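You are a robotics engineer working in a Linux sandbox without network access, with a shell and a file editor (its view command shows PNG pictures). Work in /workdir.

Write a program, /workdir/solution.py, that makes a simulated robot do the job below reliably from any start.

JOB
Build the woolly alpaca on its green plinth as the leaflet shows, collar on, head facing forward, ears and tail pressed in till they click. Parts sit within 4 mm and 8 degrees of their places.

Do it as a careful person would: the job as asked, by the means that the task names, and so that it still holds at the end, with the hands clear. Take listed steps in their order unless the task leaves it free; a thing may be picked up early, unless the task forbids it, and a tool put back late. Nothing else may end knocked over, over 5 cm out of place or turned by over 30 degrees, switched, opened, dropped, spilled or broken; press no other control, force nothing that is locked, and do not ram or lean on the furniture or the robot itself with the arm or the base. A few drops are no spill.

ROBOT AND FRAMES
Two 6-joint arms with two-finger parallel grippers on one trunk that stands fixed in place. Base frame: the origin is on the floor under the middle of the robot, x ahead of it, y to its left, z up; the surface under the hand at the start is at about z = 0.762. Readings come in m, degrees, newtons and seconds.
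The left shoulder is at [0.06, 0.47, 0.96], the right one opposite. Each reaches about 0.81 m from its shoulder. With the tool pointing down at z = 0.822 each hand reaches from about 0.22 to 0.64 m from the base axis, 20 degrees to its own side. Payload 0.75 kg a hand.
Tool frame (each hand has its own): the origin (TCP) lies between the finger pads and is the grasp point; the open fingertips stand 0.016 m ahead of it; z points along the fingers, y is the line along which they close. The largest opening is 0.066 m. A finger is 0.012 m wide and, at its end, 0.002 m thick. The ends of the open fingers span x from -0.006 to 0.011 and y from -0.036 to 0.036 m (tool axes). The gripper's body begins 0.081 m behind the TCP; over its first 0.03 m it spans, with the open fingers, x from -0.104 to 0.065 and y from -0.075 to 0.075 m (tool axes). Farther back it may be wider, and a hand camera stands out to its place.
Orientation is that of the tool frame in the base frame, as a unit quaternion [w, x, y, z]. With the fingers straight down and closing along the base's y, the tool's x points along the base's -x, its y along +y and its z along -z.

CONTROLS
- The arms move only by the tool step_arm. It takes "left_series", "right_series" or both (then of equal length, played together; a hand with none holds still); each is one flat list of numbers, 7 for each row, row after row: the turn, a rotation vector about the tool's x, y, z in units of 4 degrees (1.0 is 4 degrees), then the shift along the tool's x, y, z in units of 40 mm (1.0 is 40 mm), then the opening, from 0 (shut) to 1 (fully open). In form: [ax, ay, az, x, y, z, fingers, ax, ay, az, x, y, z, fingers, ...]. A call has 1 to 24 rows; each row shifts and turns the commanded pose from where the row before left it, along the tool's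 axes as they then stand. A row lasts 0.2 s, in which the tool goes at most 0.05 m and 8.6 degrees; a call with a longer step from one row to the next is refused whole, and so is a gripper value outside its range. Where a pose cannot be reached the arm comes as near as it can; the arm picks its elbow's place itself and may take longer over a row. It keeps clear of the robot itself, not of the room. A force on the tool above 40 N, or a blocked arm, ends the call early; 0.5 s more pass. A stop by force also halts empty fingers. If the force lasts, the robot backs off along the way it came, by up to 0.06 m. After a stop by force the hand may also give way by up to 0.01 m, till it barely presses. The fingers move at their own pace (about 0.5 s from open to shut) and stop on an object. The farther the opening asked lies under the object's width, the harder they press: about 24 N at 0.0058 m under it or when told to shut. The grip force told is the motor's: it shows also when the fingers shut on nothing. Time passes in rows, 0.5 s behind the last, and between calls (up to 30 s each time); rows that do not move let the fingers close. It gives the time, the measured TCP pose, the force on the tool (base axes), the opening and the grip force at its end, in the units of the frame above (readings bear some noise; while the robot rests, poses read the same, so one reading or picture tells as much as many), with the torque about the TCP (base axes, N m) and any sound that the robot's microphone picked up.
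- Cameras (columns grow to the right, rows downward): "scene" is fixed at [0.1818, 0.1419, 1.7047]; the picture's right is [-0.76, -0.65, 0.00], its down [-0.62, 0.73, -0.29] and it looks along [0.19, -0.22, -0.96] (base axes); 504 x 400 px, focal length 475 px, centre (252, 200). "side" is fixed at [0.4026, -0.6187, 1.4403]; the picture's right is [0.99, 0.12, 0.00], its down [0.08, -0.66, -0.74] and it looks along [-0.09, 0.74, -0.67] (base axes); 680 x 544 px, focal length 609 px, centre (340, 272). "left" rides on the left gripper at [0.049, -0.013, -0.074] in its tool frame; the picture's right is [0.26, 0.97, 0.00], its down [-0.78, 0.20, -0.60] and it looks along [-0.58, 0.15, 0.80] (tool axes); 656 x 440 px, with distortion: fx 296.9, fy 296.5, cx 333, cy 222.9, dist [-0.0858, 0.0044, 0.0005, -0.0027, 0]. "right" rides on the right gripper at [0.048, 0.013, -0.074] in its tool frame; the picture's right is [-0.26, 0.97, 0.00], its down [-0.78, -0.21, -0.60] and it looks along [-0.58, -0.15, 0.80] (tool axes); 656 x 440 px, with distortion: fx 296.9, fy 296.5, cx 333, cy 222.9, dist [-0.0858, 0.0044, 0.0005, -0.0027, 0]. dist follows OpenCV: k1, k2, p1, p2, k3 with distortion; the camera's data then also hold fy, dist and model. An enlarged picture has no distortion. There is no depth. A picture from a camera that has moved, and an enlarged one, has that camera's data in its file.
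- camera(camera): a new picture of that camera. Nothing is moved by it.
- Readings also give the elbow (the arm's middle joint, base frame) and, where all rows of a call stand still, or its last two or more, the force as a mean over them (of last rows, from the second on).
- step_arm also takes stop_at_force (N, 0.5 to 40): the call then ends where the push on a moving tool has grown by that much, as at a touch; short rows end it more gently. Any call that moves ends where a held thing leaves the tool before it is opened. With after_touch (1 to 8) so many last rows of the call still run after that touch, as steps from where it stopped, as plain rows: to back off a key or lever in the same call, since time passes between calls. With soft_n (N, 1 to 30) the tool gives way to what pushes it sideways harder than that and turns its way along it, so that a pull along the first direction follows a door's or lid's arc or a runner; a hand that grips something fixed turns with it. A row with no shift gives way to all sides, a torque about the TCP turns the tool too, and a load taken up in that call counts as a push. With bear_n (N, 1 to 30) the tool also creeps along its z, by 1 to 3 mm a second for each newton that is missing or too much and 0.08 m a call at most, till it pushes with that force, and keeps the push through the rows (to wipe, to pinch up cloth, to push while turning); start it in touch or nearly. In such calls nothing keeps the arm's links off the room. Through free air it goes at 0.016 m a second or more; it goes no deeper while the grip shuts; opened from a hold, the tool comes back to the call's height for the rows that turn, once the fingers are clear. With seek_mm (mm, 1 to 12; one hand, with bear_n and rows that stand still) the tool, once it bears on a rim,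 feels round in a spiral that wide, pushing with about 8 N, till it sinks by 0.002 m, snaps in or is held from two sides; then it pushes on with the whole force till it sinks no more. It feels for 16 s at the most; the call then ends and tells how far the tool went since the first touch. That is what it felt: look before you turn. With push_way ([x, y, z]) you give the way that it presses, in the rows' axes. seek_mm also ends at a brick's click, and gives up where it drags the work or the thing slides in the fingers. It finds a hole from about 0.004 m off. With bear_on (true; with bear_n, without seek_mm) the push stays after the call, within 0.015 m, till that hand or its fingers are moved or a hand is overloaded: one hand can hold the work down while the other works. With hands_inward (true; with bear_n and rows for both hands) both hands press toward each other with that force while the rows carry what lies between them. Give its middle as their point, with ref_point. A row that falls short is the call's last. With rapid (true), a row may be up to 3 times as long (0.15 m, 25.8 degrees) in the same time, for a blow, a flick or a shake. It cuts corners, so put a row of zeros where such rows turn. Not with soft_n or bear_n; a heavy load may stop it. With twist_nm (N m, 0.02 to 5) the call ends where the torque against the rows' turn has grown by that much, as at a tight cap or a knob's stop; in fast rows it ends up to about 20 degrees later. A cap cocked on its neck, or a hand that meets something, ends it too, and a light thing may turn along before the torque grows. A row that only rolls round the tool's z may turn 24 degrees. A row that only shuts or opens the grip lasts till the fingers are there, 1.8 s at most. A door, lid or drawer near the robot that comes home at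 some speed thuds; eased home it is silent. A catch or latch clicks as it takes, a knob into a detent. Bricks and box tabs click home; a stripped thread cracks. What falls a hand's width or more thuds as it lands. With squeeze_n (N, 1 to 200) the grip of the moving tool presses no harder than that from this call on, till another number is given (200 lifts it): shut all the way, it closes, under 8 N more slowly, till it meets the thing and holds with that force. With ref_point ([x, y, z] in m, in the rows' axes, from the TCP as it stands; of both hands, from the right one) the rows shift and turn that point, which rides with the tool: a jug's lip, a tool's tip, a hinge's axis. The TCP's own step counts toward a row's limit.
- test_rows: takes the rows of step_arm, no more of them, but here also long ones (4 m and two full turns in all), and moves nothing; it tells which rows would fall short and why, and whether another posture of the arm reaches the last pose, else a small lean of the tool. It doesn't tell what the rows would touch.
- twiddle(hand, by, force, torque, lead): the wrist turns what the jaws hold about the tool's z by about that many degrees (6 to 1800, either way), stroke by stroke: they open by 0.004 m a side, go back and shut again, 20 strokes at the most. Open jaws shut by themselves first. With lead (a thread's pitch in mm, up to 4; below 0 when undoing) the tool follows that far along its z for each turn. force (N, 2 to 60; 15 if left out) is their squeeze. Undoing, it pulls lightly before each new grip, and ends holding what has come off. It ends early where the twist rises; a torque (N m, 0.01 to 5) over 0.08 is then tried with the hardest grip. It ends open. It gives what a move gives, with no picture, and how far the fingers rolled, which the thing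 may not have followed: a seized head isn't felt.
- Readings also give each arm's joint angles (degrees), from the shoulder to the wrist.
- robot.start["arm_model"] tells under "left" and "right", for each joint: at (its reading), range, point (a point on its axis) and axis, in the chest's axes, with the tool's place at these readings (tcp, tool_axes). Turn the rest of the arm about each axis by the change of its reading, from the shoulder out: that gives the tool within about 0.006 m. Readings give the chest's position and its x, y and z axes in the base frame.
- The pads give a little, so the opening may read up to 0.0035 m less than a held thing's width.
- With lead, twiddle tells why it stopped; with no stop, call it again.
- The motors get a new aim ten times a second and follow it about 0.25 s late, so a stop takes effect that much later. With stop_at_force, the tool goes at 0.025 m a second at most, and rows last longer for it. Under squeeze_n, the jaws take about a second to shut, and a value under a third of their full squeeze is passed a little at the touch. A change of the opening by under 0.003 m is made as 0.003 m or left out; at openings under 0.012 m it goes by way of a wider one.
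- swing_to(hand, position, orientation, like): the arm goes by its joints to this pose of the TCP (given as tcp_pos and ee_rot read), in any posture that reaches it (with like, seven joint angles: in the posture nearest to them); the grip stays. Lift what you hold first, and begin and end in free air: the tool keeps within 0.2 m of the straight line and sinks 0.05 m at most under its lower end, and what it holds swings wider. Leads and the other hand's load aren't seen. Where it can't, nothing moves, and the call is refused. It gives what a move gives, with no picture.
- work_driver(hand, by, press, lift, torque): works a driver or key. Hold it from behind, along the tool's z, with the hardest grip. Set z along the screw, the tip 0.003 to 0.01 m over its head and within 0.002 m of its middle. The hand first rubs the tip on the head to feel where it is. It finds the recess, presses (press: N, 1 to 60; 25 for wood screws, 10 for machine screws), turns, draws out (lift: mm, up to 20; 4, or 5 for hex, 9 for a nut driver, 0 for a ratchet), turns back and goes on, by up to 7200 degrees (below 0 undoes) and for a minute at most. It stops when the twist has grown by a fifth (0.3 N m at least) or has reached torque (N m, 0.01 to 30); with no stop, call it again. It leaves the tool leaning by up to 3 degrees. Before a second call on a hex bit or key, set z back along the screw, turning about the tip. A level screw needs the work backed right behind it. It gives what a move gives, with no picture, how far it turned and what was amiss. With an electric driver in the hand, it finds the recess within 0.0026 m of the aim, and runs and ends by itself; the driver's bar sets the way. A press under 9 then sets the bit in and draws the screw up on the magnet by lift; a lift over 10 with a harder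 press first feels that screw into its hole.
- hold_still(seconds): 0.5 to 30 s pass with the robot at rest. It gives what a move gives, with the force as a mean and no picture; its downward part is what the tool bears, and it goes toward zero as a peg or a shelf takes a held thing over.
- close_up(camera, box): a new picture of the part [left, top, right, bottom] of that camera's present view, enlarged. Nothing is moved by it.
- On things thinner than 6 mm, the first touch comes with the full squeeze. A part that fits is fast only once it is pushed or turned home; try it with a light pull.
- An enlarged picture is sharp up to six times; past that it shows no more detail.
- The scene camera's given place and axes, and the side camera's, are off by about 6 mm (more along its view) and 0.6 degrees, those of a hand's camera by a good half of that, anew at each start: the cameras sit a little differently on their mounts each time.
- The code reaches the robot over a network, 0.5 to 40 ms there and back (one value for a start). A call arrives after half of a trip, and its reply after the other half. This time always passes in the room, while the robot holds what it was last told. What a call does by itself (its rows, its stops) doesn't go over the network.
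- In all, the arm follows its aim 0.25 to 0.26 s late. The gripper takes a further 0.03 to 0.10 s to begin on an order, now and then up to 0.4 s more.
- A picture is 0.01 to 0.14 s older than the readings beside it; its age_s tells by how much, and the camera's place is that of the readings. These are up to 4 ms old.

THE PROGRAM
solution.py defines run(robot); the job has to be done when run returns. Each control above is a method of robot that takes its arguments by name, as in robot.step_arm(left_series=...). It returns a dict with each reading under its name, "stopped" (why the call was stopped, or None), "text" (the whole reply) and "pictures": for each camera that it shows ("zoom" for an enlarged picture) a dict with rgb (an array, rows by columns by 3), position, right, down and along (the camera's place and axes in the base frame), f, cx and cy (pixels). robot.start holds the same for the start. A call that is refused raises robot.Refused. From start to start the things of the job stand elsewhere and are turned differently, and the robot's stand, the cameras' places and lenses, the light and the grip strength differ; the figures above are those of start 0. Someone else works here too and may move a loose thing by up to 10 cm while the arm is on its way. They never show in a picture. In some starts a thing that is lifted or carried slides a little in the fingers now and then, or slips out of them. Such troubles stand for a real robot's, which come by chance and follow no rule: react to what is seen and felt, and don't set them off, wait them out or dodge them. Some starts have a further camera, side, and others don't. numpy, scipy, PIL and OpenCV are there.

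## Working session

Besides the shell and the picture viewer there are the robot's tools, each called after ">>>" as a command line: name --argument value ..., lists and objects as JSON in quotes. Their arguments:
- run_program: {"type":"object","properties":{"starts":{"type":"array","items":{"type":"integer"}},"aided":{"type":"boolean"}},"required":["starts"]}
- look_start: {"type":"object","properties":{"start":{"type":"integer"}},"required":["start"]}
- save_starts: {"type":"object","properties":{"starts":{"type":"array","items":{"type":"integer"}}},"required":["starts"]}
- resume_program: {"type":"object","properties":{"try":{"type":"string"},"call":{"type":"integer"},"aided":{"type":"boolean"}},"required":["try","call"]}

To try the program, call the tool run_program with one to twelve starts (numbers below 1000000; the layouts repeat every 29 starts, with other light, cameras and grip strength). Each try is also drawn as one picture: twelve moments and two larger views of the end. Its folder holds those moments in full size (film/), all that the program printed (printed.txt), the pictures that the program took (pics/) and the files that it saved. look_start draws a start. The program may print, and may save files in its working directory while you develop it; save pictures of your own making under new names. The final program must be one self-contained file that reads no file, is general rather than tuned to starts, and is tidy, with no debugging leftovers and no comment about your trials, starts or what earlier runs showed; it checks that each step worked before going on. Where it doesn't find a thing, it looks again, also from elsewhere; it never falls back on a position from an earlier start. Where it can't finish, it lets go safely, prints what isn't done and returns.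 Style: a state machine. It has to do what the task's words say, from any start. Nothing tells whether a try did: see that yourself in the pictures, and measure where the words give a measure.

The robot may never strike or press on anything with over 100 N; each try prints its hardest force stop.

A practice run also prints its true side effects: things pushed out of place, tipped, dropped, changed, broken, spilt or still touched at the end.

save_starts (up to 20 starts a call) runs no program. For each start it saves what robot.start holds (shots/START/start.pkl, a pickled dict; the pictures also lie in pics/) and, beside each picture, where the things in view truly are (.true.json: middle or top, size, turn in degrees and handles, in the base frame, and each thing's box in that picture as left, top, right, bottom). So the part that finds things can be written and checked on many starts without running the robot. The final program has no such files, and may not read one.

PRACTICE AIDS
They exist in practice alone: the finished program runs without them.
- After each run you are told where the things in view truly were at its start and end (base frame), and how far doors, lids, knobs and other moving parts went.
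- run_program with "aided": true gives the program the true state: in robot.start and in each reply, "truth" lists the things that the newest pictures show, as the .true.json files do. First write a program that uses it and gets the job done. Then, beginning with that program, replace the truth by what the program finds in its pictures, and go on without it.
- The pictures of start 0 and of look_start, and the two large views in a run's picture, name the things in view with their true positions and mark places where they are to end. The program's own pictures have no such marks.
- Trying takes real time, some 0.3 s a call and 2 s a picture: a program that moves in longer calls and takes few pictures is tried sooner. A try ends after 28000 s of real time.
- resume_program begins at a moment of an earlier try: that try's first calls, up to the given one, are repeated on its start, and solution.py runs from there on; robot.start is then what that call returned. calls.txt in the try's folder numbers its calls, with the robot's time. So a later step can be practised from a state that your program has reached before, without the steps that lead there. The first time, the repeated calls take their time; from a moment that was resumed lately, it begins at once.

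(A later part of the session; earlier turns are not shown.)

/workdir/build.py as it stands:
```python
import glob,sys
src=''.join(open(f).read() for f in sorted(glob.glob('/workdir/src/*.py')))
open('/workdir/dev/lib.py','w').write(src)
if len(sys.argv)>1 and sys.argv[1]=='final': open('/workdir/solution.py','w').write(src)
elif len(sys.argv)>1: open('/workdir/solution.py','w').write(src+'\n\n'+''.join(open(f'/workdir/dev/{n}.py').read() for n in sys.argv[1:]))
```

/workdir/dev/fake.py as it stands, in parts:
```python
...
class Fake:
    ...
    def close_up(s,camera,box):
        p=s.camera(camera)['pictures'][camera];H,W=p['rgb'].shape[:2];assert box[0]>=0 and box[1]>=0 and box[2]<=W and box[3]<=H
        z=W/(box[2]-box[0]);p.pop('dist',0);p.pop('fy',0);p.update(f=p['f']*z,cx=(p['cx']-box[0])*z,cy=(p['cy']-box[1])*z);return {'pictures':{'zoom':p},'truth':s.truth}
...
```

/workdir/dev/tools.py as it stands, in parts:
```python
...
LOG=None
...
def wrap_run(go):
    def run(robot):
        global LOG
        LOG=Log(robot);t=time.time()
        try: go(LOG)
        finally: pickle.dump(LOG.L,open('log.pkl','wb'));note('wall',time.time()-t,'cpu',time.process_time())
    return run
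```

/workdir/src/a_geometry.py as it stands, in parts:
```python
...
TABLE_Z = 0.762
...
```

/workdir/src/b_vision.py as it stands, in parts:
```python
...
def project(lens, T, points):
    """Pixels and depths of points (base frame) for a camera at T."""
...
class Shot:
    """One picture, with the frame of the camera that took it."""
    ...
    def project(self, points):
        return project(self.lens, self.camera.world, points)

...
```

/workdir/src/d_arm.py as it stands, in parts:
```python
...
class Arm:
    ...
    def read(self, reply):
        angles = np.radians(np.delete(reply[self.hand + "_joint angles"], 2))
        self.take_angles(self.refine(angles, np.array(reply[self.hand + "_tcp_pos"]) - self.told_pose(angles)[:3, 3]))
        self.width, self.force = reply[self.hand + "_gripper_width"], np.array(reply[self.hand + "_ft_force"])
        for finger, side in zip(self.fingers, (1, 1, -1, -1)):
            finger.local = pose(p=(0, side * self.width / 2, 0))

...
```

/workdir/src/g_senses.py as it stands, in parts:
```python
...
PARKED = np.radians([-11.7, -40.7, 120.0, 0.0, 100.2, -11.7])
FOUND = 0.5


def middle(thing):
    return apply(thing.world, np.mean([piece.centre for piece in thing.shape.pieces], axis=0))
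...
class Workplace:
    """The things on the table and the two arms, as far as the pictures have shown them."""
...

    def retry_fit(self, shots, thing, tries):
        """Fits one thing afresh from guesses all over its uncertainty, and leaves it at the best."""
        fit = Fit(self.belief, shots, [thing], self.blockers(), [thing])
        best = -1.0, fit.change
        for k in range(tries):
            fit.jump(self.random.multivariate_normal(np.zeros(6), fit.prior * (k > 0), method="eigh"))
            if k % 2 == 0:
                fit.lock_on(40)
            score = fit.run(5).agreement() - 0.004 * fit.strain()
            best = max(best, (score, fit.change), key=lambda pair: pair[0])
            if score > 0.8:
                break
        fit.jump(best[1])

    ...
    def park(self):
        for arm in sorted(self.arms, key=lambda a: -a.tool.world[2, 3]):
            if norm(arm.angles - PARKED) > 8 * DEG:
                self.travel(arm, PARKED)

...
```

```bash
cd /workdir && python3 - <<'E'
s=open('src/g_senses.py').read()
s=s.replace('''    def retry_fit(''','''    def survey_shot(self):
        """The whole work area from overhead, pieced together from enlarged pictures."""
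        tile = np.array(self.size) // ENLARGED
        area = [(x, y, TABLE_Z) for x in np.linspace(*AREA[0], 12) for y in np.linspace(*AREA[1], 16)]
        cells = np.unique(np.clip(project(self.lens, self.overhead.world, area)[0] // tile, 0, ENLARGED - 1), axis=0)
        cells = cells.astype(int)
        first = cells.min(0)
        rgb = np.zeros((*((cells.max(0) - first + 1) * self.size)[::-1], 3), np.uint8)
        for cell in cells:
            box = [int(v) for v in (*(cell * tile), *((cell + 1) * tile))]
            picture = self.robot.close_up(camera="scene", box=box)["pictures"]["zoom"]
            left, top = (cell - first) * self.size
            rgb[top:top + self.size[1], left:left + self.size[0]] = picture["rgb"]
        return Shot(dict(picture, rgb=rgb, cx=picture["cx"] + left, cy=picture["cy"] + top), self.overhead)

    def retry_fit(''')
s=s.replace('FOUND = 0.5\n','FOUND = 0.5\nAREA = (0.18, 0.68), (-0.33, 0.36)\nENLARGED = 4\n')
open('src/g_senses.py','w').write(s)
E
cat > dev/collect.py <<'E'
def go(robot):
    w=Workplace(robot);w.park();LOG.truth={};s=w.survey_shot()
    cv2.imwrite('mosaic.png',s.rgb[:,:,::-1]);pickle.dump((s.lens,list(LOG.truth.values())),open('mosaic.pkl','wb'))
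run=wrap_run(go)
E
python3 build.py tools collect && python3 dev/fake.py 4; ls /tmp/fake | head
```

```text
log.pkl
mosaic.pkl
mosaic.png
ov
trace.txt
```

>>> run_program --starts '[0,2,7,9,14,17,22,24]' --aided true

```text
start 0: the program ran to its end; ended at 7 s after 14 calls; force stops 0; side effects: none; picture: runs/013_start0/film.png
truly, at the start (base frame, m): alpaca plinth middle [0.477, -0.003, 0.773], turned 60.0 degrees; alpaca leg middle [0.386, 0.215, 0.811], turned -77.0 degrees; alpaca leg middle [0.439, 0.226, 0.811], turned -77.0 degrees; alpaca leg middle [0.397, 0.168, 0.811], turned -77.0 degrees; alpaca leg middle [0.449, 0.179, 0.811], turned -77.0 degrees; alpaca body middle [0.285, 0.059, 0.786], turned -97.0 degrees; alpaca neck middle [0.358, -0.072, 0.803], turned -38.0 degrees; beaded collar middle [0.285, -0.128, 0.767], turned -108.0 degrees; alpaca head middle [0.358, 0.003, 0.778], turned -96.0 degrees; alpaca ear middle [0.296, -0.168, 0.768], turned 88.0 degrees; alpaca ear middle [0.249, -0.227, 0.768], turned -142.0 degrees; pompom tail middle [0.47, -0.128, 0.771], turned 178.0 degrees; leg rack middle [0.418, 0.197, 0.774], turned -77.0 degrees; parts rack middle [0.423, -0.18, 0.774], turned -97.0 degrees; woolly alpaca leaflet middle [0.713, 0.028, 0.895], turned -82.0 degrees; folder middle [0.345, 0.479, 0.81], turned -88.0 degrees
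truly, at the end (base frame, m): alpaca plinth middle [0.477, -0.003, 0.773], turned 60.0 degrees; alpaca leg middle [0.386, 0.215, 0.811], turned -77.0 degrees; alpaca leg middle [0.439, 0.226, 0.811], turned -77.0 degrees; alpaca leg middle [0.397, 0.168, 0.811], turned -77.0 degrees; alpaca leg middle [0.449, 0.179, 0.811], turned -77.0 degrees; alpaca body middle [0.285, 0.059, 0.786], turned -97.0 degrees; alpaca neck middle [0.358, -0.072, 0.803], turned -38.0 degrees; beaded collar middle [0.285, -0.128, 0.767], turned -108.0 degrees; alpaca head middle [0.358, 0.003, 0.778], turned -96.0 degrees; alpaca ear middle [0.296, -0.168, 0.768], turned 88.0 degrees; alpaca ear middle [0.249, -0.227, 0.768], turned -142.0 degrees; pompom tail middle [0.47, -0.128, 0.771], turned 178.0 degrees; folder middle [0.345, 0.479, 0.81], turned -88.0 degrees; folder middle [0.345, 0.483, 0.8], turned -93.0 degrees; folder middle [0.345, 0.501, 0.79], turned -85.0 degrees; folder middle [0.345, 0.491, 0.778], turned -92.0 degrees

start 2: the program ran to its end; ended at 6 s after 14 calls; force stops 0; side effects: none; picture: runs/013_start2/film.png
truly, at the start (base frame, m): alpaca plinth middle [0.428, -0.023, 0.773], turned -94.0 degrees; alpaca leg middle [0.462, 0.182, 0.811], turned -94.0 degrees; alpaca leg middle [0.516, 0.178, 0.811], turned -94.0 degrees; alpaca leg middle [0.459, 0.134, 0.811], turned -94.0 degrees; alpaca leg middle [0.513, 0.13, 0.811], turned -94.0 degrees; alpaca body middle [0.286, 0.132, 0.786], turned 115.0 degrees; alpaca neck middle [0.272, -0.141, 0.803], turned 107.0 degrees; beaded collar middle [0.325, -0.087, 0.767], turned -176.0 degrees; alpaca head middle [0.536, -0.198, 0.778], turned -174.0 degrees; alpaca ear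 middle [0.479, -0.137, 0.768], turned -64.0 degrees; alpaca ear middle [0.54, 0.029, 0.768], turned -18.0 degrees; pompom tail middle [0.322, -0.192, 0.771], turned 132.0 degrees; parts rack middle [0.415, -0.2, 0.774], turned -90.0 degrees; leg rack middle [0.488, 0.156, 0.774], turned -94.0 degrees; folder middle [0.345, 0.479, 0.81], turned -88.0 degrees; woolly alpaca leaflet middle [0.683, -0.006, 0.895], turned -91.0 degrees
truly, at the end (base frame, m): alpaca plinth middle [0.428, -0.023, 0.773], turned -94.0 degrees; alpaca leg middle [0.462, 0.182, 0.811], turned -94.0 degrees; alpaca leg middle [0.516, 0.178, 0.811], turned -94.0 degrees; alpaca leg middle [0.459, 0.134, 0.811], turned -94.0 degrees; alpaca leg middle [0.513, 0.13, 0.811], turned -94.0 degrees; alpaca body middle [0.286, 0.132, 0.786], turned 115.0 degrees; alpaca neck middle [0.272, -0.141, 0.803], turned 107.0 degrees; beaded collar middle [0.325, -0.087, 0.767], turned -176.0 degrees; alpaca head middle [0.536, -0.198, 0.778], turned -174.0 degrees; alpaca ear middle [0.479, -0.137, 0.768], turned -64.0 degrees; alpaca ear middle [0.54, 0.029, 0.768], turned -18.0 degrees; pompom tail middle [0.322, -0.192, 0.771], turned 132.0 degrees; folder middle [0.345, 0.479, 0.81], turned -88.0 degrees; folder middle [0.345, 0.483, 0.8], turned -93.0 degrees; folder middle [0.345, 0.501, 0.79], turned -85.0 degrees; folder middle [0.345, 0.491, 0.778], turned -92.0 degrees

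start 7: the program ran to its end; ended at 6 s after 14 calls; force stops 0; side effects: none; picture: runs/013_start7/film.png
truly, at the start (base frame, m): alpaca plinth middle [0.433, 0.013, 0.773], turned -91.0 degrees; alpaca leg middle [0.442, 0.235, 0.811], turned -120.0 degrees; alpaca leg middle [0.489, 0.208, 0.811], turned -120.0 degrees; alpaca leg middle [0.418, 0.193, 0.811], turned -120.0 degrees; alpaca leg middle [0.465, 0.166, 0.811], turned -120.0 degrees; alpaca body middle [0.281, 0.087, 0.786], turned -114.0 degrees; alpaca neck middle [0.508, -0.036, 0.803], turned -100.0 degrees; beaded collar middle [0.5, -0.115, 0.767], turned -9.0 degrees; alpaca head middle [0.345, -0.064, 0.778], turned 172.0 degrees; alpaca ear middle [0.327, -0.146, 0.768], turned 45.0 degrees; alpaca ear middle [0.328, -0.239, 0.768], turned -143.0 degrees; pompom tail middle [0.345, -0.195, 0.776], turned -168.0 degrees; parts rack middle [0.415, -0.2, 0.774], turned -90.0 degrees; leg rack middle [0.454, 0.2, 0.774], turned -120.0 degrees; woolly alpaca leaflet middle [0.695, -0.044, 0.895], turned -77.0 degrees; folder middle [0.345, 0.479, 0.81], turned -88.0 degrees
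truly, at the end (base frame, m): alpaca plinth middle [0.433, 0.013, 0.773], turned -91.0 degrees; alpaca leg middle [0.442, 0.235, 0.811], turned -120.0 degrees; alpaca leg middle [0.489, 0.208, 0.811], turned -120.0 degrees; alpaca leg middle [0.418, 0.193, 0.811], turned -120.0 degrees; alpaca leg middle [0.465, 0.166, 0.811], turned -120.0 degrees; alpaca body middle [0.281, 0.087, 0.786], turned -114.0 degrees; alpaca neck middle [0.508, -0.036, 0.803], turned -100.0 degrees; beaded collar middle [0.5, -0.115, 0.767], turned -9.0 degrees; alpaca head middle [0.345, -0.064, 0.778], turned 172.0 degrees; alpaca ear middle [0.327, -0.146, 0.768], turned 45.0 degrees; alpaca ear middle [0.328, -0.239, 0.768], turned -143.0 degrees; pompom tail middle [0.345, -0.195, 0.776], turned -168.0 degrees; folder middle [0.345, 0.479, 0.81], turned -88.0 degrees; folder middle [0.345, 0.483, 0.8], turned -93.0 degrees; folder middle [0.345, 0.501, 0.79], turned -85.0 degrees; folder middle [0.345, 0.491, 0.778], turned -92.0 degrees

start 9: the program ran to its end; ended at 6 s after 16 calls; force stops 0; side effects: none; picture: runs/013_start9/film.png
truly, at the start (base frame, m): alpaca plinth middle [0.401, -0.04, 0.773], turned 73.0 degrees; alpaca leg middle [0.438, 0.165, 0.811], turned -88.0 degrees; alpaca leg middle [0.492, 0.167, 0.811], turned -88.0 degrees; alpaca leg middle [0.441, 0.117, 0.811], turned -88.0 degrees; alpaca leg middle [0.494, 0.119, 0.811], turned -88.0 degrees; alpaca body middle [0.316, 0.148, 0.786], turned 136.0 degrees; alpaca neck middle [0.505, -0.1, 0.803], turned -166.0 degrees; beaded collar middle [0.257, -0.048, 0.767], turned -136.0 degrees; alpaca head middle [0.252, -0.186, 0.778], turned -113.0 degrees; alpaca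 ear middle [0.516, 0.058, 0.768], turned -46.0 degrees; alpaca ear middle [0.27, -0.042, 0.779], turned 98.0 degrees; pompom tail middle [0.497, -0.192, 0.771], turned -108.0 degrees; parts rack middle [0.466, -0.262, 0.774], turned -78.0 degrees; leg rack middle [0.466, 0.142, 0.774], turned -88.0 degrees; woolly alpaca leaflet middle [0.666, -0.08, 0.895], turned -84.0 degrees; folder middle [0.345, 0.429, 0.81], turned -88.0 degrees
truly, at the end (base frame, m): alpaca plinth middle [0.401, -0.04, 0.773], turned 73.0 degrees; alpaca leg middle [0.438, 0.165, 0.811], turned -88.0 degrees; alpaca leg middle [0.492, 0.167, 0.811], turned -88.0 degrees; alpaca leg middle [0.441, 0.117, 0.811], turned -88.0 degrees; alpaca leg middle [0.494, 0.119, 0.811], turned -88.0 degrees; alpaca body middle [0.316, 0.148, 0.786], turned 136.0 degrees; alpaca neck middle [0.505, -0.1, 0.803], turned -166.0 degrees; beaded collar middle [0.257, -0.048, 0.767], turned -136.0 degrees; alpaca head middle [0.252, -0.186, 0.778], turned -113.0 degrees; alpaca ear middle [0.516, 0.058, 0.768], turned -46.0 degrees; alpaca ear middle [0.27, -0.042, 0.779], turned 98.0 degrees; pompom tail middle [0.497, -0.192, 0.771], turned -108.0 degrees; paste tub lid middle [0.36, 0.702, 0.908], turned -90.0 degrees; folder middle [0.345, 0.429, 0.81], turned -88.0 degrees; folder middle [0.345, 0.433, 0.8], turned -93.0 degrees; folder middle [0.345, 0.451, 0.79], turned -85.0 degrees

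start 14: the program ran to its end; ended at 6 s after 13 calls; force stops 0; side effects: none; picture: runs/013_start14/film.png
truly, at the start (base frame, m): alpaca plinth middle [0.507, 0.04, 0.773], turned -87.0 degrees; alpaca leg middle [0.357, 0.288, 0.811], turned -89.0 degrees; alpaca leg middle [0.411, 0.289, 0.811], turned -89.0 degrees; alpaca leg middle [0.358, 0.24, 0.811], turned -89.0 degrees; alpaca leg middle [0.412, 0.241, 0.811], turned -89.0 degrees; alpaca body middle [0.276, 0.147, 0.786], turned -86.0 degrees; alpaca neck middle [0.269, 0.029, 0.803], turned 83.0 degrees; beaded collar middle [0.335, 0.029, 0.767], turned -114.0 degrees; alpaca head middle [0.579, -0.132, 0.778], turned -25.0 degrees; alpaca ear middle [0.28, -0.077, 0.768], turned -65.0 degrees; alpaca ear middle [0.372, -0.048, 0.768], turned 78.0 degrees; pompom tail middle [0.341, -0.092, 0.771], turned -37.0 degrees; parts rack middle [0.415, -0.1, 0.774], turned -90.0 degrees; leg rack middle [0.385, 0.265, 0.774], turned -89.0 degrees; woolly alpaca leaflet middle [0.736, 0.099, 0.895], turned -90.0 degrees; folder middle [0.345, 0.579, 0.81], turned -88.0 degrees
truly, at the end (base frame, m): alpaca plinth middle [0.507, 0.04, 0.773], turned -87.0 degrees; alpaca leg middle [0.357, 0.288, 0.811], turned -89.0 degrees; alpaca leg middle [0.411, 0.289, 0.811], turned -89.0 degrees; alpaca leg middle [0.358, 0.24, 0.811], turned -89.0 degrees; alpaca leg middle [0.412, 0.241, 0.811], turned -89.0 degrees; alpaca body middle [0.276, 0.147, 0.786], turned -86.0 degrees; alpaca neck middle [0.269, 0.029, 0.803], turned 83.0 degrees; beaded collar middle [0.335, 0.029, 0.767], turned -114.0 degrees; alpaca head middle [0.579, -0.132, 0.778], turned -25.0 degrees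; alpaca ear middle [0.28, -0.077, 0.768], turned -65.0 degrees; alpaca ear middle [0.372, -0.048, 0.768], turned 78.0 degrees; pompom tail middle [0.341, -0.092, 0.771], turned -37.0 degrees; folder middle [0.345, 0.579, 0.81], turned -88.0 degrees; folder middle [0.345, 0.583, 0.8], turned -93.0 degrees; folder middle [0.345, 0.601, 0.79], turned -85.0 degrees; folder middle [0.345, 0.591, 0.778], turned -92.0 degrees

start 17: the program ran to its end; ended at 7 s after 13 calls; force stops 0; side effects: none; picture: runs/013_start17/film.png
truly, at the start (base frame, m): alpaca plinth middle [0.496, -0.054, 0.773], turned 16.0 degrees; alpaca leg middle [0.471, 0.223, 0.811], turned -111.0 degrees; alpaca leg middle [0.522, 0.204, 0.811], turned -111.0 degrees; alpaca leg middle [0.454, 0.178, 0.811], turned -111.0 degrees; alpaca leg middle [0.504, 0.159, 0.811], turned -111.0 degrees; alpaca body middle [0.323, 0.049, 0.786], turned -110.0 degrees; alpaca neck middle [0.298, -0.201, 0.803], turned 55.0 degrees; beaded collar middle [0.507, -0.195, 0.767], turned 105.0 degrees; alpaca head middle [0.496, 0.046, 0.778], turned -2.0 degrees; alpaca ear middle [0.241, -0.013, 0.768], turned -98.0 degrees; alpaca ear middle [0.291, -0.147, 0.768], turned -162.0 degrees; pompom tail middle [0.433, -0.218, 0.79], turned 20.0 degrees; leg rack middle [0.488, 0.191, 0.774], turned -111.0 degrees; parts rack middle [0.406, -0.239, 0.774], turned -91.0 degrees; woolly alpaca leaflet middle [0.711, -0.014, 0.895], turned -92.0 degrees; folder middle [0.345, 0.479, 0.81], turned -88.0 degrees
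truly, at the end (base frame, m): alpaca plinth middle [0.496, -0.054, 0.773], turned 16.0 degrees; alpaca leg middle [0.471, 0.223, 0.811], turned -111.0 degrees; alpaca leg middle [0.522, 0.204, 0.811], turned -111.0 degrees; alpaca leg middle [0.454, 0.178, 0.811], turned -111.0 degrees; alpaca leg middle [0.504, 0.159, 0.811], turned -111.0 degrees; alpaca body middle [0.323, 0.049, 0.786], turned -110.0 degrees; alpaca neck middle [0.298, -0.201, 0.803], turned 55.0 degrees; beaded collar middle [0.507, -0.195, 0.767], turned 105.0 degrees; alpaca head middle [0.496, 0.046, 0.778], turned -2.0 degrees; alpaca ear middle [0.241, -0.013, 0.768], turned -98.0 degrees; alpaca ear middle [0.291, -0.147, 0.768], turned -162.0 degrees; pompom tail middle [0.433, -0.218, 0.79], turned 20.0 degrees; folder middle [0.345, 0.479, 0.81], turned -88.0 degrees; folder middle [0.345, 0.483, 0.8], turned -93.0 degrees; folder middle [0.345, 0.501, 0.79], turned -85.0 degrees; folder middle [0.345, 0.491, 0.778], turned -92.0 degrees

start 22: the program ran to its end; ended at 7 s after 13 calls; force stops 0; side effects: none; picture: runs/013_start22/film.png
truly, at the start (base frame, m): alpaca plinth middle [0.47, 0.052, 0.773], turned -179.0 degrees; alpaca leg middle [0.451, 0.238, 0.811], turned -127.0 degrees; alpaca leg middle [0.494, 0.206, 0.811], turned -127.0 degrees; alpaca leg middle [0.422, 0.2, 0.811], turned -127.0 degrees; alpaca leg middle [0.465, 0.168, 0.811], turned -127.0 degrees; alpaca body middle [0.331, 0.198, 0.786], turned -82.0 degrees; alpaca neck middle [0.366, -0.137, 0.803], turned 91.0 degrees; beaded collar middle [0.347, -0.165, 0.767], turned 178.0 degrees; alpaca head middle [0.32, -0.057, 0.778], turned 85.0 degrees; alpaca ear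 middle [0.34, -0.128, 0.768], turned -100.0 degrees; alpaca ear middle [0.569, -0.08, 0.768], turned -146.0 degrees; pompom tail middle [0.398, -0.185, 0.771], turned 4.0 degrees; parts rack middle [0.465, -0.15, 0.774], turned -90.0 degrees; leg rack middle [0.458, 0.203, 0.774], turned -127.0 degrees; woolly alpaca leaflet middle [0.751, 0.084, 0.895], turned -96.0 degrees; folder middle [0.395, 0.529, 0.81], turned -88.0 degrees
truly, at the end (base frame, m): alpaca plinth middle [0.47, 0.052, 0.773], turned -179.0 degrees; alpaca leg middle [0.451, 0.238, 0.811], turned -127.0 degrees; alpaca leg middle [0.494, 0.206, 0.811], turned -127.0 degrees; alpaca leg middle [0.422, 0.2, 0.811], turned -127.0 degrees; alpaca leg middle [0.465, 0.168, 0.811], turned -127.0 degrees; alpaca body middle [0.331, 0.198, 0.786], turned -82.0 degrees; alpaca neck middle [0.366, -0.137, 0.803], turned 91.0 degrees; beaded collar middle [0.347, -0.165, 0.767], turned 178.0 degrees; alpaca head middle [0.32, -0.057, 0.778], turned 85.0 degrees; alpaca ear middle [0.34, -0.128, 0.768], turned -100.0 degrees; alpaca ear middle [0.569, -0.08, 0.768], turned -146.0 degrees; pompom tail middle [0.398, -0.185, 0.771], turned 4.0 degrees; folder middle [0.395, 0.529, 0.81], turned -88.0 degrees; folder middle [0.395, 0.533, 0.8], turned -93.0 degrees; folder middle [0.395, 0.551, 0.79], turned -85.0 degrees; folder middle [0.395, 0.541, 0.778], turned -92.0 degrees

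start 24: the program ran to its end; ended at 6 s after 13 calls; force stops 0; side effects: none; picture: runs/013_start24/film.png
truly, at the start (base frame, m): alpaca plinth middle [0.516, 0.017, 0.773], turned -94.0 degrees; alpaca leg middle [0.492, 0.249, 0.811], turned -75.0 degrees; alpaca leg middle [0.544, 0.264, 0.811], turned -75.0 degrees; alpaca leg middle [0.505, 0.203, 0.811], turned -75.0 degrees; alpaca leg middle [0.557, 0.217, 0.811], turned -75.0 degrees; alpaca body middle [0.382, 0.25, 0.786], turned 95.0 degrees; alpaca neck middle [0.291, -0.124, 0.803], turned 103.0 degrees; beaded collar middle [0.352, -0.14, 0.767], turned -98.0 degrees; alpaca head middle [0.406, 0.007, 0.778], turned -2.0 degrees; alpaca ear middle [0.352, 0.061, 0.768], turned -90.0 degrees; alpaca ear middle [0.587, 0.105, 0.768], turned 93.0 degrees; pompom tail middle [0.356, -0.089, 0.771], turned -141.0 degrees; parts rack middle [0.465, -0.15, 0.774], turned -90.0 degrees; leg rack middle [0.525, 0.233, 0.774], turned -75.0 degrees
truly, at the end (base frame, m): alpaca plinth middle [0.516, 0.017, 0.773], turned -94.0 degrees; alpaca leg middle [0.492, 0.249, 0.811], turned -75.0 degrees; alpaca leg middle [0.544, 0.264, 0.811], turned -75.0 degrees; alpaca leg middle [0.505, 0.203, 0.811], turned -75.0 degrees; alpaca leg middle [0.557, 0.217, 0.811], turned -75.0 degrees; alpaca body middle [0.382, 0.25, 0.786], turned 95.0 degrees; alpaca neck middle [0.291, -0.124, 0.803], turned 103.0 degrees; beaded collar middle [0.352, -0.14, 0.767], turned -98.0 degrees; alpaca head middle [0.406, 0.007, 0.778], turned -2.0 degrees; alpaca ear middle [0.352, 0.061, 0.768], turned -90.0 degrees; alpaca ear middle [0.587, 0.105, 0.768], turned 93.0 degrees; pompom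 tail middle [0.356, -0.089, 0.771], turned -141.0 degrees; folder middle [0.395, 0.529, 0.81], turned -88.0 degrees; folder middle [0.395, 0.533, 0.8], turned -93.0 degrees; folder middle [0.395, 0.551, 0.79], turned -85.0 degrees; folder middle [0.395, 0.541, 0.778], turned -92.0 degrees
```

```bash
cd /workdir; ls; wc -l src/*.py dev/*.py; cat build.py; ls runs | tail -20
```

```text
build.py
dev
lay0.png
lay1.png
mont.py
old
pics
plotlay.py
runs
shots
solution.py
src
start0
tab.py
tab2.py
   308 src/a_geometry.py
   316 src/b_vision.py
   115 src/c_parts.py
   254 src/d_arm.py
   234 src/e_plan.py
   156 src/g_senses.py
    19 dev/ana1.py
    39 dev/ana2.py
    10 dev/ana3.py
    20 dev/ana4.py
     7 dev/ana5.py
    91 dev/base.py
    41 dev/calib.py
     4 dev/collect.py
    77 dev/dims.py
    24 dev/dyn.py
    37 dev/dyn2.py
    19 dev/dyn3.py
    20 dev/dyn4.py
    15 dev/dyn5.py
    35 dev/dyn6.py
     9 dev/dyn7.py
    65 dev/exp1.py
    25 dev/fake.py
    11 dev/g1.py
    14 dev/kin0.py
  1383 dev/lib.py
    30 dev/meas.py
    19 dev/ortho.py
    13 dev/ortho2.py
    34 dev/t1.py
    16 dev/t2.py
    12 dev/t3.py
    23 dev/t4.py
    70 dev/tools.py
    18 dev/truth.py
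  3583 total
import glob,sys
src=''.join(open(f).read() for f in sorted(glob.glob('/workdir/src/*.py')))
open('/workdir/dev/lib.py','w').write(src)
if len(sys.argv)>1 and sys.argv[1]=='final': open('/workdir/solution.py','w').write(src)
elif len(sys.argv)>1: open('/workdir/solution.py','w').write(src+'\n\n'+''.join(open(f'/workdir/dev/{n}.py').read() for n in sys.argv[1:]))
008_start13
008_start29
008_start4
008_start8
009_start0
009_start4
010_start0
010_start4
011_start0
011_start4
012_start19
012_start4
013_start0
013_start14
013_start17
013_start2
013_start22
013_start24
013_start7
013_start9
```

```bash
cd /workdir; cat src/a_geometry.py src/c_parts.py
```

```text
import math
from collections import namedtuple
from functools import cached_property, lru_cache

import cv2
import numpy as np
from scipy.spatial import ConvexHull

cv2.setNumThreads(1)

MM = 1e-3
DEG = math.pi / 180
TABLE_Z = 0.762
UP = np.array([0.0, 0.0, 1.0])
HANDS = ("left", "right")


# ----------------------------------------------------------------------------------------------
# Rigid transforms
# ----------------------------------------------------------------------------------------------

def rot_x(a):
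    c, s = math.cos(a), math.sin(a)
    return np.array([[1, 0, 0], [0, c, -s], [0, s, c]])


def rot_y(a):
    c, s = math.cos(a), math.sin(a)
    return np.array([[c, 0, s], [0, 1, 0], [-s, 0, c]])


def rot_z(a):
    c, s = math.cos(a), math.sin(a)
    return np.array([[c, -s, 0], [s, c, 0], [0, 0, 1]])


def rot_exp(v):
    return cv2.Rodrigues(np.array(v, float))[0]


def rot_log(R):
    v = 0.5 * np.array([R[2, 1] - R[1, 2], R[0, 2] - R[2, 0], R[1, 0] - R[0, 1]])
    s, c = norm(v), 0.5 * (R[0, 0] + R[1, 1] + R[2, 2] - 1)
    if s < 1e-4:
        return v if c > 0 else cv2.Rodrigues(np.array(R, float))[0].ravel()
    return v * (math.atan2(s, c) / s)


def rot_between(a, b):
    """The shortest turn that takes direction a to direction b."""
    axis = cross(a, b)
    return rot_exp(unit(axis) * math.atan2(norm(axis), float(np.dot(a, b))))


def norm(v):
    return math.sqrt(float(np.dot(v, v)))


def unit(v):
    return np.asarray(v, float) / max(norm(v), 1e-12)


def cross(a, b):
    return np.array([a[1] * b[2] - a[2] * b[1], a[2] * b[0] - a[0] * b[2], a[0] * b[1] - a[1] * b[0]])


def skew(v):
    return np.array([[0, -v[2], v[1]], [v[2], 0, -v[0]], [-v[1], v[0], 0]])


def angle_between(a, b):
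    return math.atan2(norm(cross(a, b)), float(np.dot(a, b)))


def heading(v):
    return math.atan2(v[1], v[0])


def wrap(a, period=2 * math.pi):
    return (a + period / 2) % period - period / 2


def pose(R=None, p=(0, 0, 0)):
    T = np.eye(4)
    if R is not None:
        T[:3, :3] = R
    T[:3, 3] = p
    return T


def inverse(T):
    return pose(T[:3, :3].T, -T[:3, :3].T @ T[:3, 3])


def apply(T, points):
    return np.asarray(points, float) @ T[:3, :3].T + T[:3, 3]


def shifted(T, d):
    return pose(T[:3, :3], T[:3, 3] + d)


def nudged(T, twist):
    """T shifted by twist[:3] and turned about its own origin by twist[3:], in its parent's axes."""
    return pose(rot_exp(twist[3:]) @ T[:3, :3], T[:3, 3] + twist[:3])


def twist_between(A, B):
    """The twist that nudges A to B."""
    return np.concatenate([B[:3, 3] - A[:3, 3], rot_log(B[:3, :3] @ A[:3, :3].T)])


def spread(shift_mm, turn_deg, pivot=None):
    """A twist's covariance; the turns are about pivot (measured from the origin) if one is given."""
    sigma = np.concatenate([np.broadcast_to(shift_mm, 3) * MM, np.broadcast_to(turn_deg, 3) * DEG])
    A = np.eye(6)
    if pivot is not None:
        A[:3, 3:] = skew(pivot)
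    return A @ np.diag(sigma ** 2) @ A.T


class Frame:
    """A rigid thing, placed relative to its parent or, without one, in the base frame."""

    def __init__(self, name, local=None, parent=None, shape=None):
        self.name, self.parent, self.shape = name, parent, shape
        self.local = np.eye(4) if local is None else local

    @property
    def world(self):
        return self.local if self.parent is None else self.parent.world @ self.local

    def chain(self):
        return [self] if self.parent is None else [self] + self.parent.chain()

    def hang_on(self, parent):
        world = self.world
        self.parent = parent
        self.local = world if parent is None else inverse(parent.world) @ world

    def state(self):
        return self.local

    def displace(self, state, change):
        self.local = nudged(state, change)

    def change_from(self, state):
        return twist_between(state, self.local)

    def lever(self, point):
        """The twist about the point, in base axes, that each of this frame's six unknowns makes."""
        axes = np.eye(3) if self.parent is None else self.parent.world[:3, :3]
        matrix = np.zeros((6, 6))
        matrix[:3, :3] = matrix[3:, 3:] = axes
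        matrix[:3, 3:] = skew(self.world[:3, 3] - point) @ axes
        return matrix


# ----------------------------------------------------------------------------------------------
# Shapes: edges to look for and convex pieces that hide them (built in millimetres)
# ----------------------------------------------------------------------------------------------

ANY_EDGE, HUE_EDGE, DARK_INSIDE = range(3)
Piece = namedtuple("Piece", "normals offsets centre radius facets")


def outline(half_x, half_y, radius, steps):
    """A rounded rectangle, counterclockwise."""
    points = []
    for k, (sx, sy) in enumerate(((1, 1), (-1, 1), (-1, -1), (1, -1))):
        a = (k + np.linspace(0, 1, steps + 1)) * math.pi / 2
        points.append(np.c_[sx * (half_x - radius) + radius * np.cos(a),
                            sy * (half_y - radius) + radius * np.sin(a)])
    return np.vstack(points)


def ring_points(rings, steps, place):
    """Rings are (z, radius) or (z, half_x, half_y, corner radius)."""
    layers = []
    for z, *size in rings:
        flat = outline(*(size * 3 if len(size) == 1 else size), steps)
        layers.append(np.c_[flat, np.full(len(flat), z)])
    layers = np.array(layers)
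    distinct = np.abs(layers - np.roll(layers, 1, axis=1)).max(axis=(0, 2)) > 1e-6
    return apply(np.eye(4) if place is None else place, layers[:, distinct]) * MM


def convex_piece(points):
    hull = ConvexHull(points)
    planes = hull.equations[np.unique(np.round(hull.equations, 5), axis=0, return_index=True)[1]]
    centre = (points.min(0) + points.max(0)) / 2
    return Piece(planes[:, :3], planes[:, 3], centre, np.linalg.norm(points - centre, axis=1).max(),
                 points[hull.simplices])


class Shape:
    """Each edge is a row: start, end, the normals of its two faces, sharp, cue, tolerance."""

    def __init__(self):
        self.edges = np.zeros((0, 15))
        self.pieces = []
        self.clouds = {}

    def add_edges(self, start, end, first, second, sharp, cue, tolerance):
        start, end, first, second = (np.reshape(v, (-1, 3)) for v in (start, end, first, second))
        rows = np.c_[start, end, first, second, np.tile([sharp, cue, tolerance * MM], (len(start), 1))]
        self.edges = np.vstack([self.edges, rows])

    def block(self, rings, place=None):
        self.pieces.append(convex_piece(ring_points(rings, 3, place).reshape(-1, 3)))
        return self

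    def boxes(self, *slices):
        """A convex piece through slices (z, low x, high x, low y, high y)."""
        corners = [(x, y, z) for z, *span in slices for x in span[:2] for y in span[2:]]
        self.pieces.append(convex_piece(np.array(corners, float) * MM))
        return self

    def cloud(self, spacing):
        """Points all over the surface, about spacing millimetres apart, the outermost preferred."""
        if spacing not in self.clouds:
            found = []
            for piece in self.pieces:
                points = []
                for facet in piece.facets:
                    steps = 1 + int(2 * np.ptp(facet, axis=0).max() / (spacing * MM))
                    shares = np.array([(i, j, steps - i - j) for i in range(steps + 1) for j in range(steps + 1 - i)])
                    points.append(shares @ facet / steps)
                points = np.vstack(points)
                points = points[np.argsort(-np.linalg.norm(points - piece.centre, axis=1))]
                cells = np.floor((points - piece.centre) / (spacing * MM))
                found.append(points[np.unique(cells, axis=0, return_index=True)[1]])
            self.clouds[spacing] = np.vstack(found)
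        return self.clouds[spacing]

    def solid(self, rings, place=None, creases=(), unseen=(), cue=ANY_EDGE, tolerance=0.1):
        """A convex solid through rings of rising z; creases and unseen list rings by their index."""
        P = ring_points(rings, 10, place)
        Q = np.roll(P, -1, axis=1)
        sides = np.cross(Q[1:] - P[:-1], P[1:] - Q[:-1])
        sides /= np.maximum(np.linalg.norm(sides, axis=2, keepdims=True), 1e-15)
        cap = np.broadcast_to(UP if place is None else place[:3, 2], P[:1].shape)
        faces = np.concatenate([-cap, sides, cap])
        for k in range(len(rings)):
            if k not in unseen:
                self.add_edges(P[k], Q[k], faces[k], faces[k + 1], k in creases,
                               cue, tolerance)
        self.add_edges(P[:-1], P[1:], np.roll(sides, 1, axis=1), sides, False, cue, tolerance)
        return self.block(rings, place)

    def hole(self, x, y, z, half, chamfer, square=False):
        """A chamfered hole in a top face."""
        rings = [(z - d, h, h, 0 if square else h) for d, h in ((chamfer, half), (0, half + chamfer))]
        P = ring_points(rings, 4, pose(p=(x, y, 0)))
        Q = np.roll(P, -1, axis=1)
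        inward = -np.cross(Q[1] - P[0], P[1] - Q[0])
        inward /= np.linalg.norm(inward, axis=1, keepdims=True)
        top = np.broadcast_to(UP, P[1].shape)
        self.add_edges(P[1], Q[1], top, top, True, ANY_EDGE, 0.15)
        self.add_edges(P[0], Q[0], inward, inward, 2, DARK_INSIDE, 0.1)
        return self


class Solids:
    """The convex pieces of some things, where these stand now."""

    def __init__(self, things):
        self.planes, spheres = [], []
        for thing in things:
            T = thing.world
            for piece in thing.shape.pieces:
                normals = T[:3, :3] @ piece.normals.T
                self.planes.append((normals, piece.offsets - T[:3, 3] @ normals))
                spheres.append((*apply(T, piece.centre), piece.radius))
        spheres = np.reshape(spheres, (-1, 4))
        self.centres, self.radii = spheres[:, :3], spheres[:, 3]

    def hide(self, points, eye, margin=-0.35 * MM):
        """Which points cannot be seen from the eye."""
        out = np.zeros(len(points), bool)
        rays, centres = points - eye, self.centres - eye
        lengths = np.linalg.norm(rays, axis=1)[:, None]
        along = rays @ centres.T / lengths
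        nearest = np.clip(along, 0, lengths)
        crossed = (centres ** 2).sum(1) + nearest * (nearest - 2 * along) < (self.radii + abs(margin)) ** 2
        for k in np.nonzero(crossed.any(0))[0]:
            near = np.nonzero(crossed[:, k] & ~out)[0]
            normals, offsets = self.planes[k]
            rate = rays[near] @ normals
            cut = (margin - offsets - eye @ normals) / np.where(np.abs(rate) < 1e-12, 1e-12, rate)
            enter = np.where(rate < 0, cut, 0).max(1, initial=0)
            leave = np.where(rate >= 0, cut, 1).min(1, initial=1)
            out[near[enter < leave]] = True
        return out

    def distances(self, points, horizon):
        """How far, at least, each point is from every piece; no more than the horizon."""
        out = np.full(len(points), horizon)
        gaps = np.maximum(np.maximum(points.min(0) - self.centres, self.centres - points.max(0)), 0)
        close = np.nonzero(np.linalg.norm(gaps, axis=1) < self.radii + horizon)[0]
        centres = self.centres[close]
        within = ((points ** 2).sum(1)[:, None] - 2 * points @ centres.T
                  < (self.radii[close] + horizon) ** 2 - (centres ** 2).sum(1))
        for k in np.nonzero(within.any(0))[0]:
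            near = np.nonzero(within[:, k])[0]
            normals, offsets = self.planes[close[k]]
            out[near] = np.minimum(out[near], (points[near] @ normals + offsets).max(1))
        return out


# ----------------------------------------------------------------------------------------------
# The kit. Each part's origin lies on the face that it sits on, z up, x toward the alpaca's nose.
# ----------------------------------------------------------------------------------------------

LEG_HOLES = [(x, y, 22.0) for x in (40.0, -40.0) for y in (13.0, -13.0)]
RACK_HOLES = [(x, y, 24.0) for x in (24.0, -24.0) for y in (27.0, -27.0)]
EAR_HOLES = [(-5.0, y, 32.0) for y in (9.5, -9.5)]
NECK_HOLE, TAIL_HOLE = (40.0, 0.0, 44.0), (-46.0, 0.0, 44.0)
LEG_LENGTH, NECK_LENGTH = 55.0, 56.0


def slab(half_x, half_y, radius, height):
    return Shape().solid([(z, half_x - 0.25, half_y - 0.25, radius) for z in (0.25, height - 0.25)], creases=(1,))


def plinth_shape():
    shape = slab(75, 42, 13.8, 22)
    for place in LEG_HOLES:
        shape.hole(*place, 4.1, 0.9)
    return shape


def parts_rack_shape():
    shape = slab(45, 50, 4.2, 24)
    for place, half in zip(RACK_HOLES, (3.3, 2.9, 6.4, 2.9)):
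        shape.hole(*place, half, 1.1, square=half > 6)
    return shape


def leg_shape():
    return (Shape().solid([(-15, 2.4), (-13, 4), (0, 4)], unseen=(2,))
            .solid([(0, 7.25), (11, 7.25)], creases=(1,))
            .solid([(11, 6.85), (LEG_LENGTH, 6.85)], creases=(1,), unseen=(0,))
            .solid([(LEG_LENGTH, 4), (63.5, 4), (65.5, 2.4)], unseen=(0,)))


def body_shape():
    band = pose(rot_y(math.pi / 2), (0, 0, 22))
    return (Shape().solid([(z, 59.8, 21.7, 11) for z in (0.3, 43.8)], creases=(1,), unseen=(0,), tolerance=0.2)
            .solid([(z, 62, 23.9, 12.5) for z in (1.5, 40.5)], cue=HUE_EDGE, tolerance=0.7)
            .solid([(x, 24.2, 25.2, 4) for x in (-27.5, 17.5)], band, cue=HUE_EDGE, tolerance=0.7)
            .hole(*NECK_HOLE, 6.15, 0.9, square=True).hole(*TAIL_HOLE, 3.05, 0.9))


def neck_shape():
    return (Shape().solid([(z, 5.8, 5.8, 0) for z in (-14, 0)], unseen=(1,), tolerance=0.15)
            .solid([(0, 11), (NECK_LENGTH, 11)], creases=(1,))
            .solid([(3, 12.05), (54, 12.05)], cue=HUE_EDGE, tolerance=0.5)
            .solid([(z, 5.8, 5.8, 0) for z in (NECK_LENGTH, 68)], creases=(1,), tolerance=0.15))


def head_shape():
    skull = [(z, 18 - d, 17 - d, 6.8 - d) for z, d in ((0, 0.6), (1.5, 0), (30.3, 0), (31.7, 0.5))]
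    muzzle = [(z, 10.5 - d, 10 - d, 5.2 - d) for z, d in ((0, 2.5), (1, 1), (3.5, 0), (16, 0), (18.5, 1), (19.5, 2.5))]
    shape = Shape().solid(skull, creases=(3,), tolerance=0.3).solid(muzzle, pose(p=(26.5, 0, 0)), tolerance=0.4)
    for place in EAR_HOLES:
        shape.hole(*place, 2.55, 0.8)
    return shape


def ear_shape():
    return (Shape().solid([(-10, 1.7), (-9.2, 2.45), (0, 2.45)], unseen=(2,))
            .solid([(0, 4.5), (6, 5.95), (12, 6.2), (18, 5.5), (24, 4), (30, 1)], creases=(0,)))


def tail_shape():
    pompom = [(15 - 12.3 * math.cos(a), 12.3 * math.sin(a)) for a in np.linspace(0.15, math.pi - 0.15, 10)]
    return (Shape().solid([(-12, 2.2), (-11.2, 2.95), (0, 2.95)], unseen=(2,))
            .solid([(0, 5.2), (5, 5.2)], creases=(0,), unseen=(1,))
            .solid(pompom, cue=HUE_EDGE, tolerance=0.7))


def collar_shape():
    shape = Shape().solid([(0, 17.2), (1.3, 18.4), (9.7, 18.4), (11, 17.2)], cue=HUE_EDGE, tolerance=0.3)
    rim = ring_points([(10.6, 12.8)], 8, None)[0]
    top = np.broadcast_to(UP, rim.shape)
    shape.add_edges(rim, np.roll(rim, -1, axis=0), top, top, True, ANY_EDGE, 0.4)
    shape.pieces = []
    for k in range(6):
        shape.block([(z, 2.2, 8, 0) for z in (0.5, 10.5)], pose(rot_z(k * math.pi / 3)) @ pose(p=(14.2, 0, 0)))
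    return shape


def leaflet_shape():
    """The leaning sheet; its origin is the middle of its front foot, x away from the reader."""
    shape = Shape()
    for low in np.arange(-210, 210, 105):
        shape.boxes((0, 0, 193, low, low + 105), (265, 149, 155, low, low + 105))
    foot, top = np.array([(0, 210, 0), (0, -210, 0)]) * MM, np.array([(150, 210, 265), (150, -210, 265)]) * MM
    ring = np.array([foot[0], foot[1], top[1], top[0]])
    face = np.broadcast_to(unit((-265, 0, 150)), ring.shape)
    shape.add_edges(ring, np.roll(ring, -1, axis=0), face, face, True, ANY_EDGE, 1.0)
    return shape


SHAPES = {"plinth": plinth_shape(), "leg rack": slab(45, 50, 4.2, 24), "parts rack": parts_rack_shape(),
          "leg": leg_shape(), "body": body_shape(), "neck": neck_shape(), "head": head_shape(),
          "ear": ear_shape(), "tail": tail_shape(), "collar": collar_shape(), "leaflet": leaflet_shape()}

# How each part is handled (millimetres and degrees).
#   grip, width: where the fingers take it, and how wide it is there; spins: from how many sides they can;
#   depth: how far the fingertips reach past the grip; tilt: the best angle of the fingers to its axis;
#   turns: in how many ways it fits its seat; travel: how far it slides into its seat; entry: the point that leads.
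Handling = namedtuple("Handling", "grip width spins depth tilt turns travel entry")
HANDLING = {
    "leg": Handling((0, 0, 40), 13.7, 24, 11, 45, 24, 15, (0, 0, -15)),
    "body": Handling((0, 0, 31), 50.5, 2, 10, 15, 2, 10.5, (0, 0, 0)),
    "tail": Handling((0, 0, 15), 24.6, 24, 9, 55, 24, 12, (0, 0, -12)),
    "neck": Handling((0, 0, 36), 24.1, 24, 11, 45, 4, 14, (0, 0, -14)),
    "collar": Handling((0, 0, 6), 38.0, 24, 6, 25, 24, 68, (0, 0, 0)),
    "head": Handling((2, 0, 19), 34.0, 2, 9, 25, 1, 12, (0, 0, 0)),
    "ear": Handling((0, 0, 13), 12.4, 24, 6, 65, 24, 10, (0, 0, -10)),
}
```

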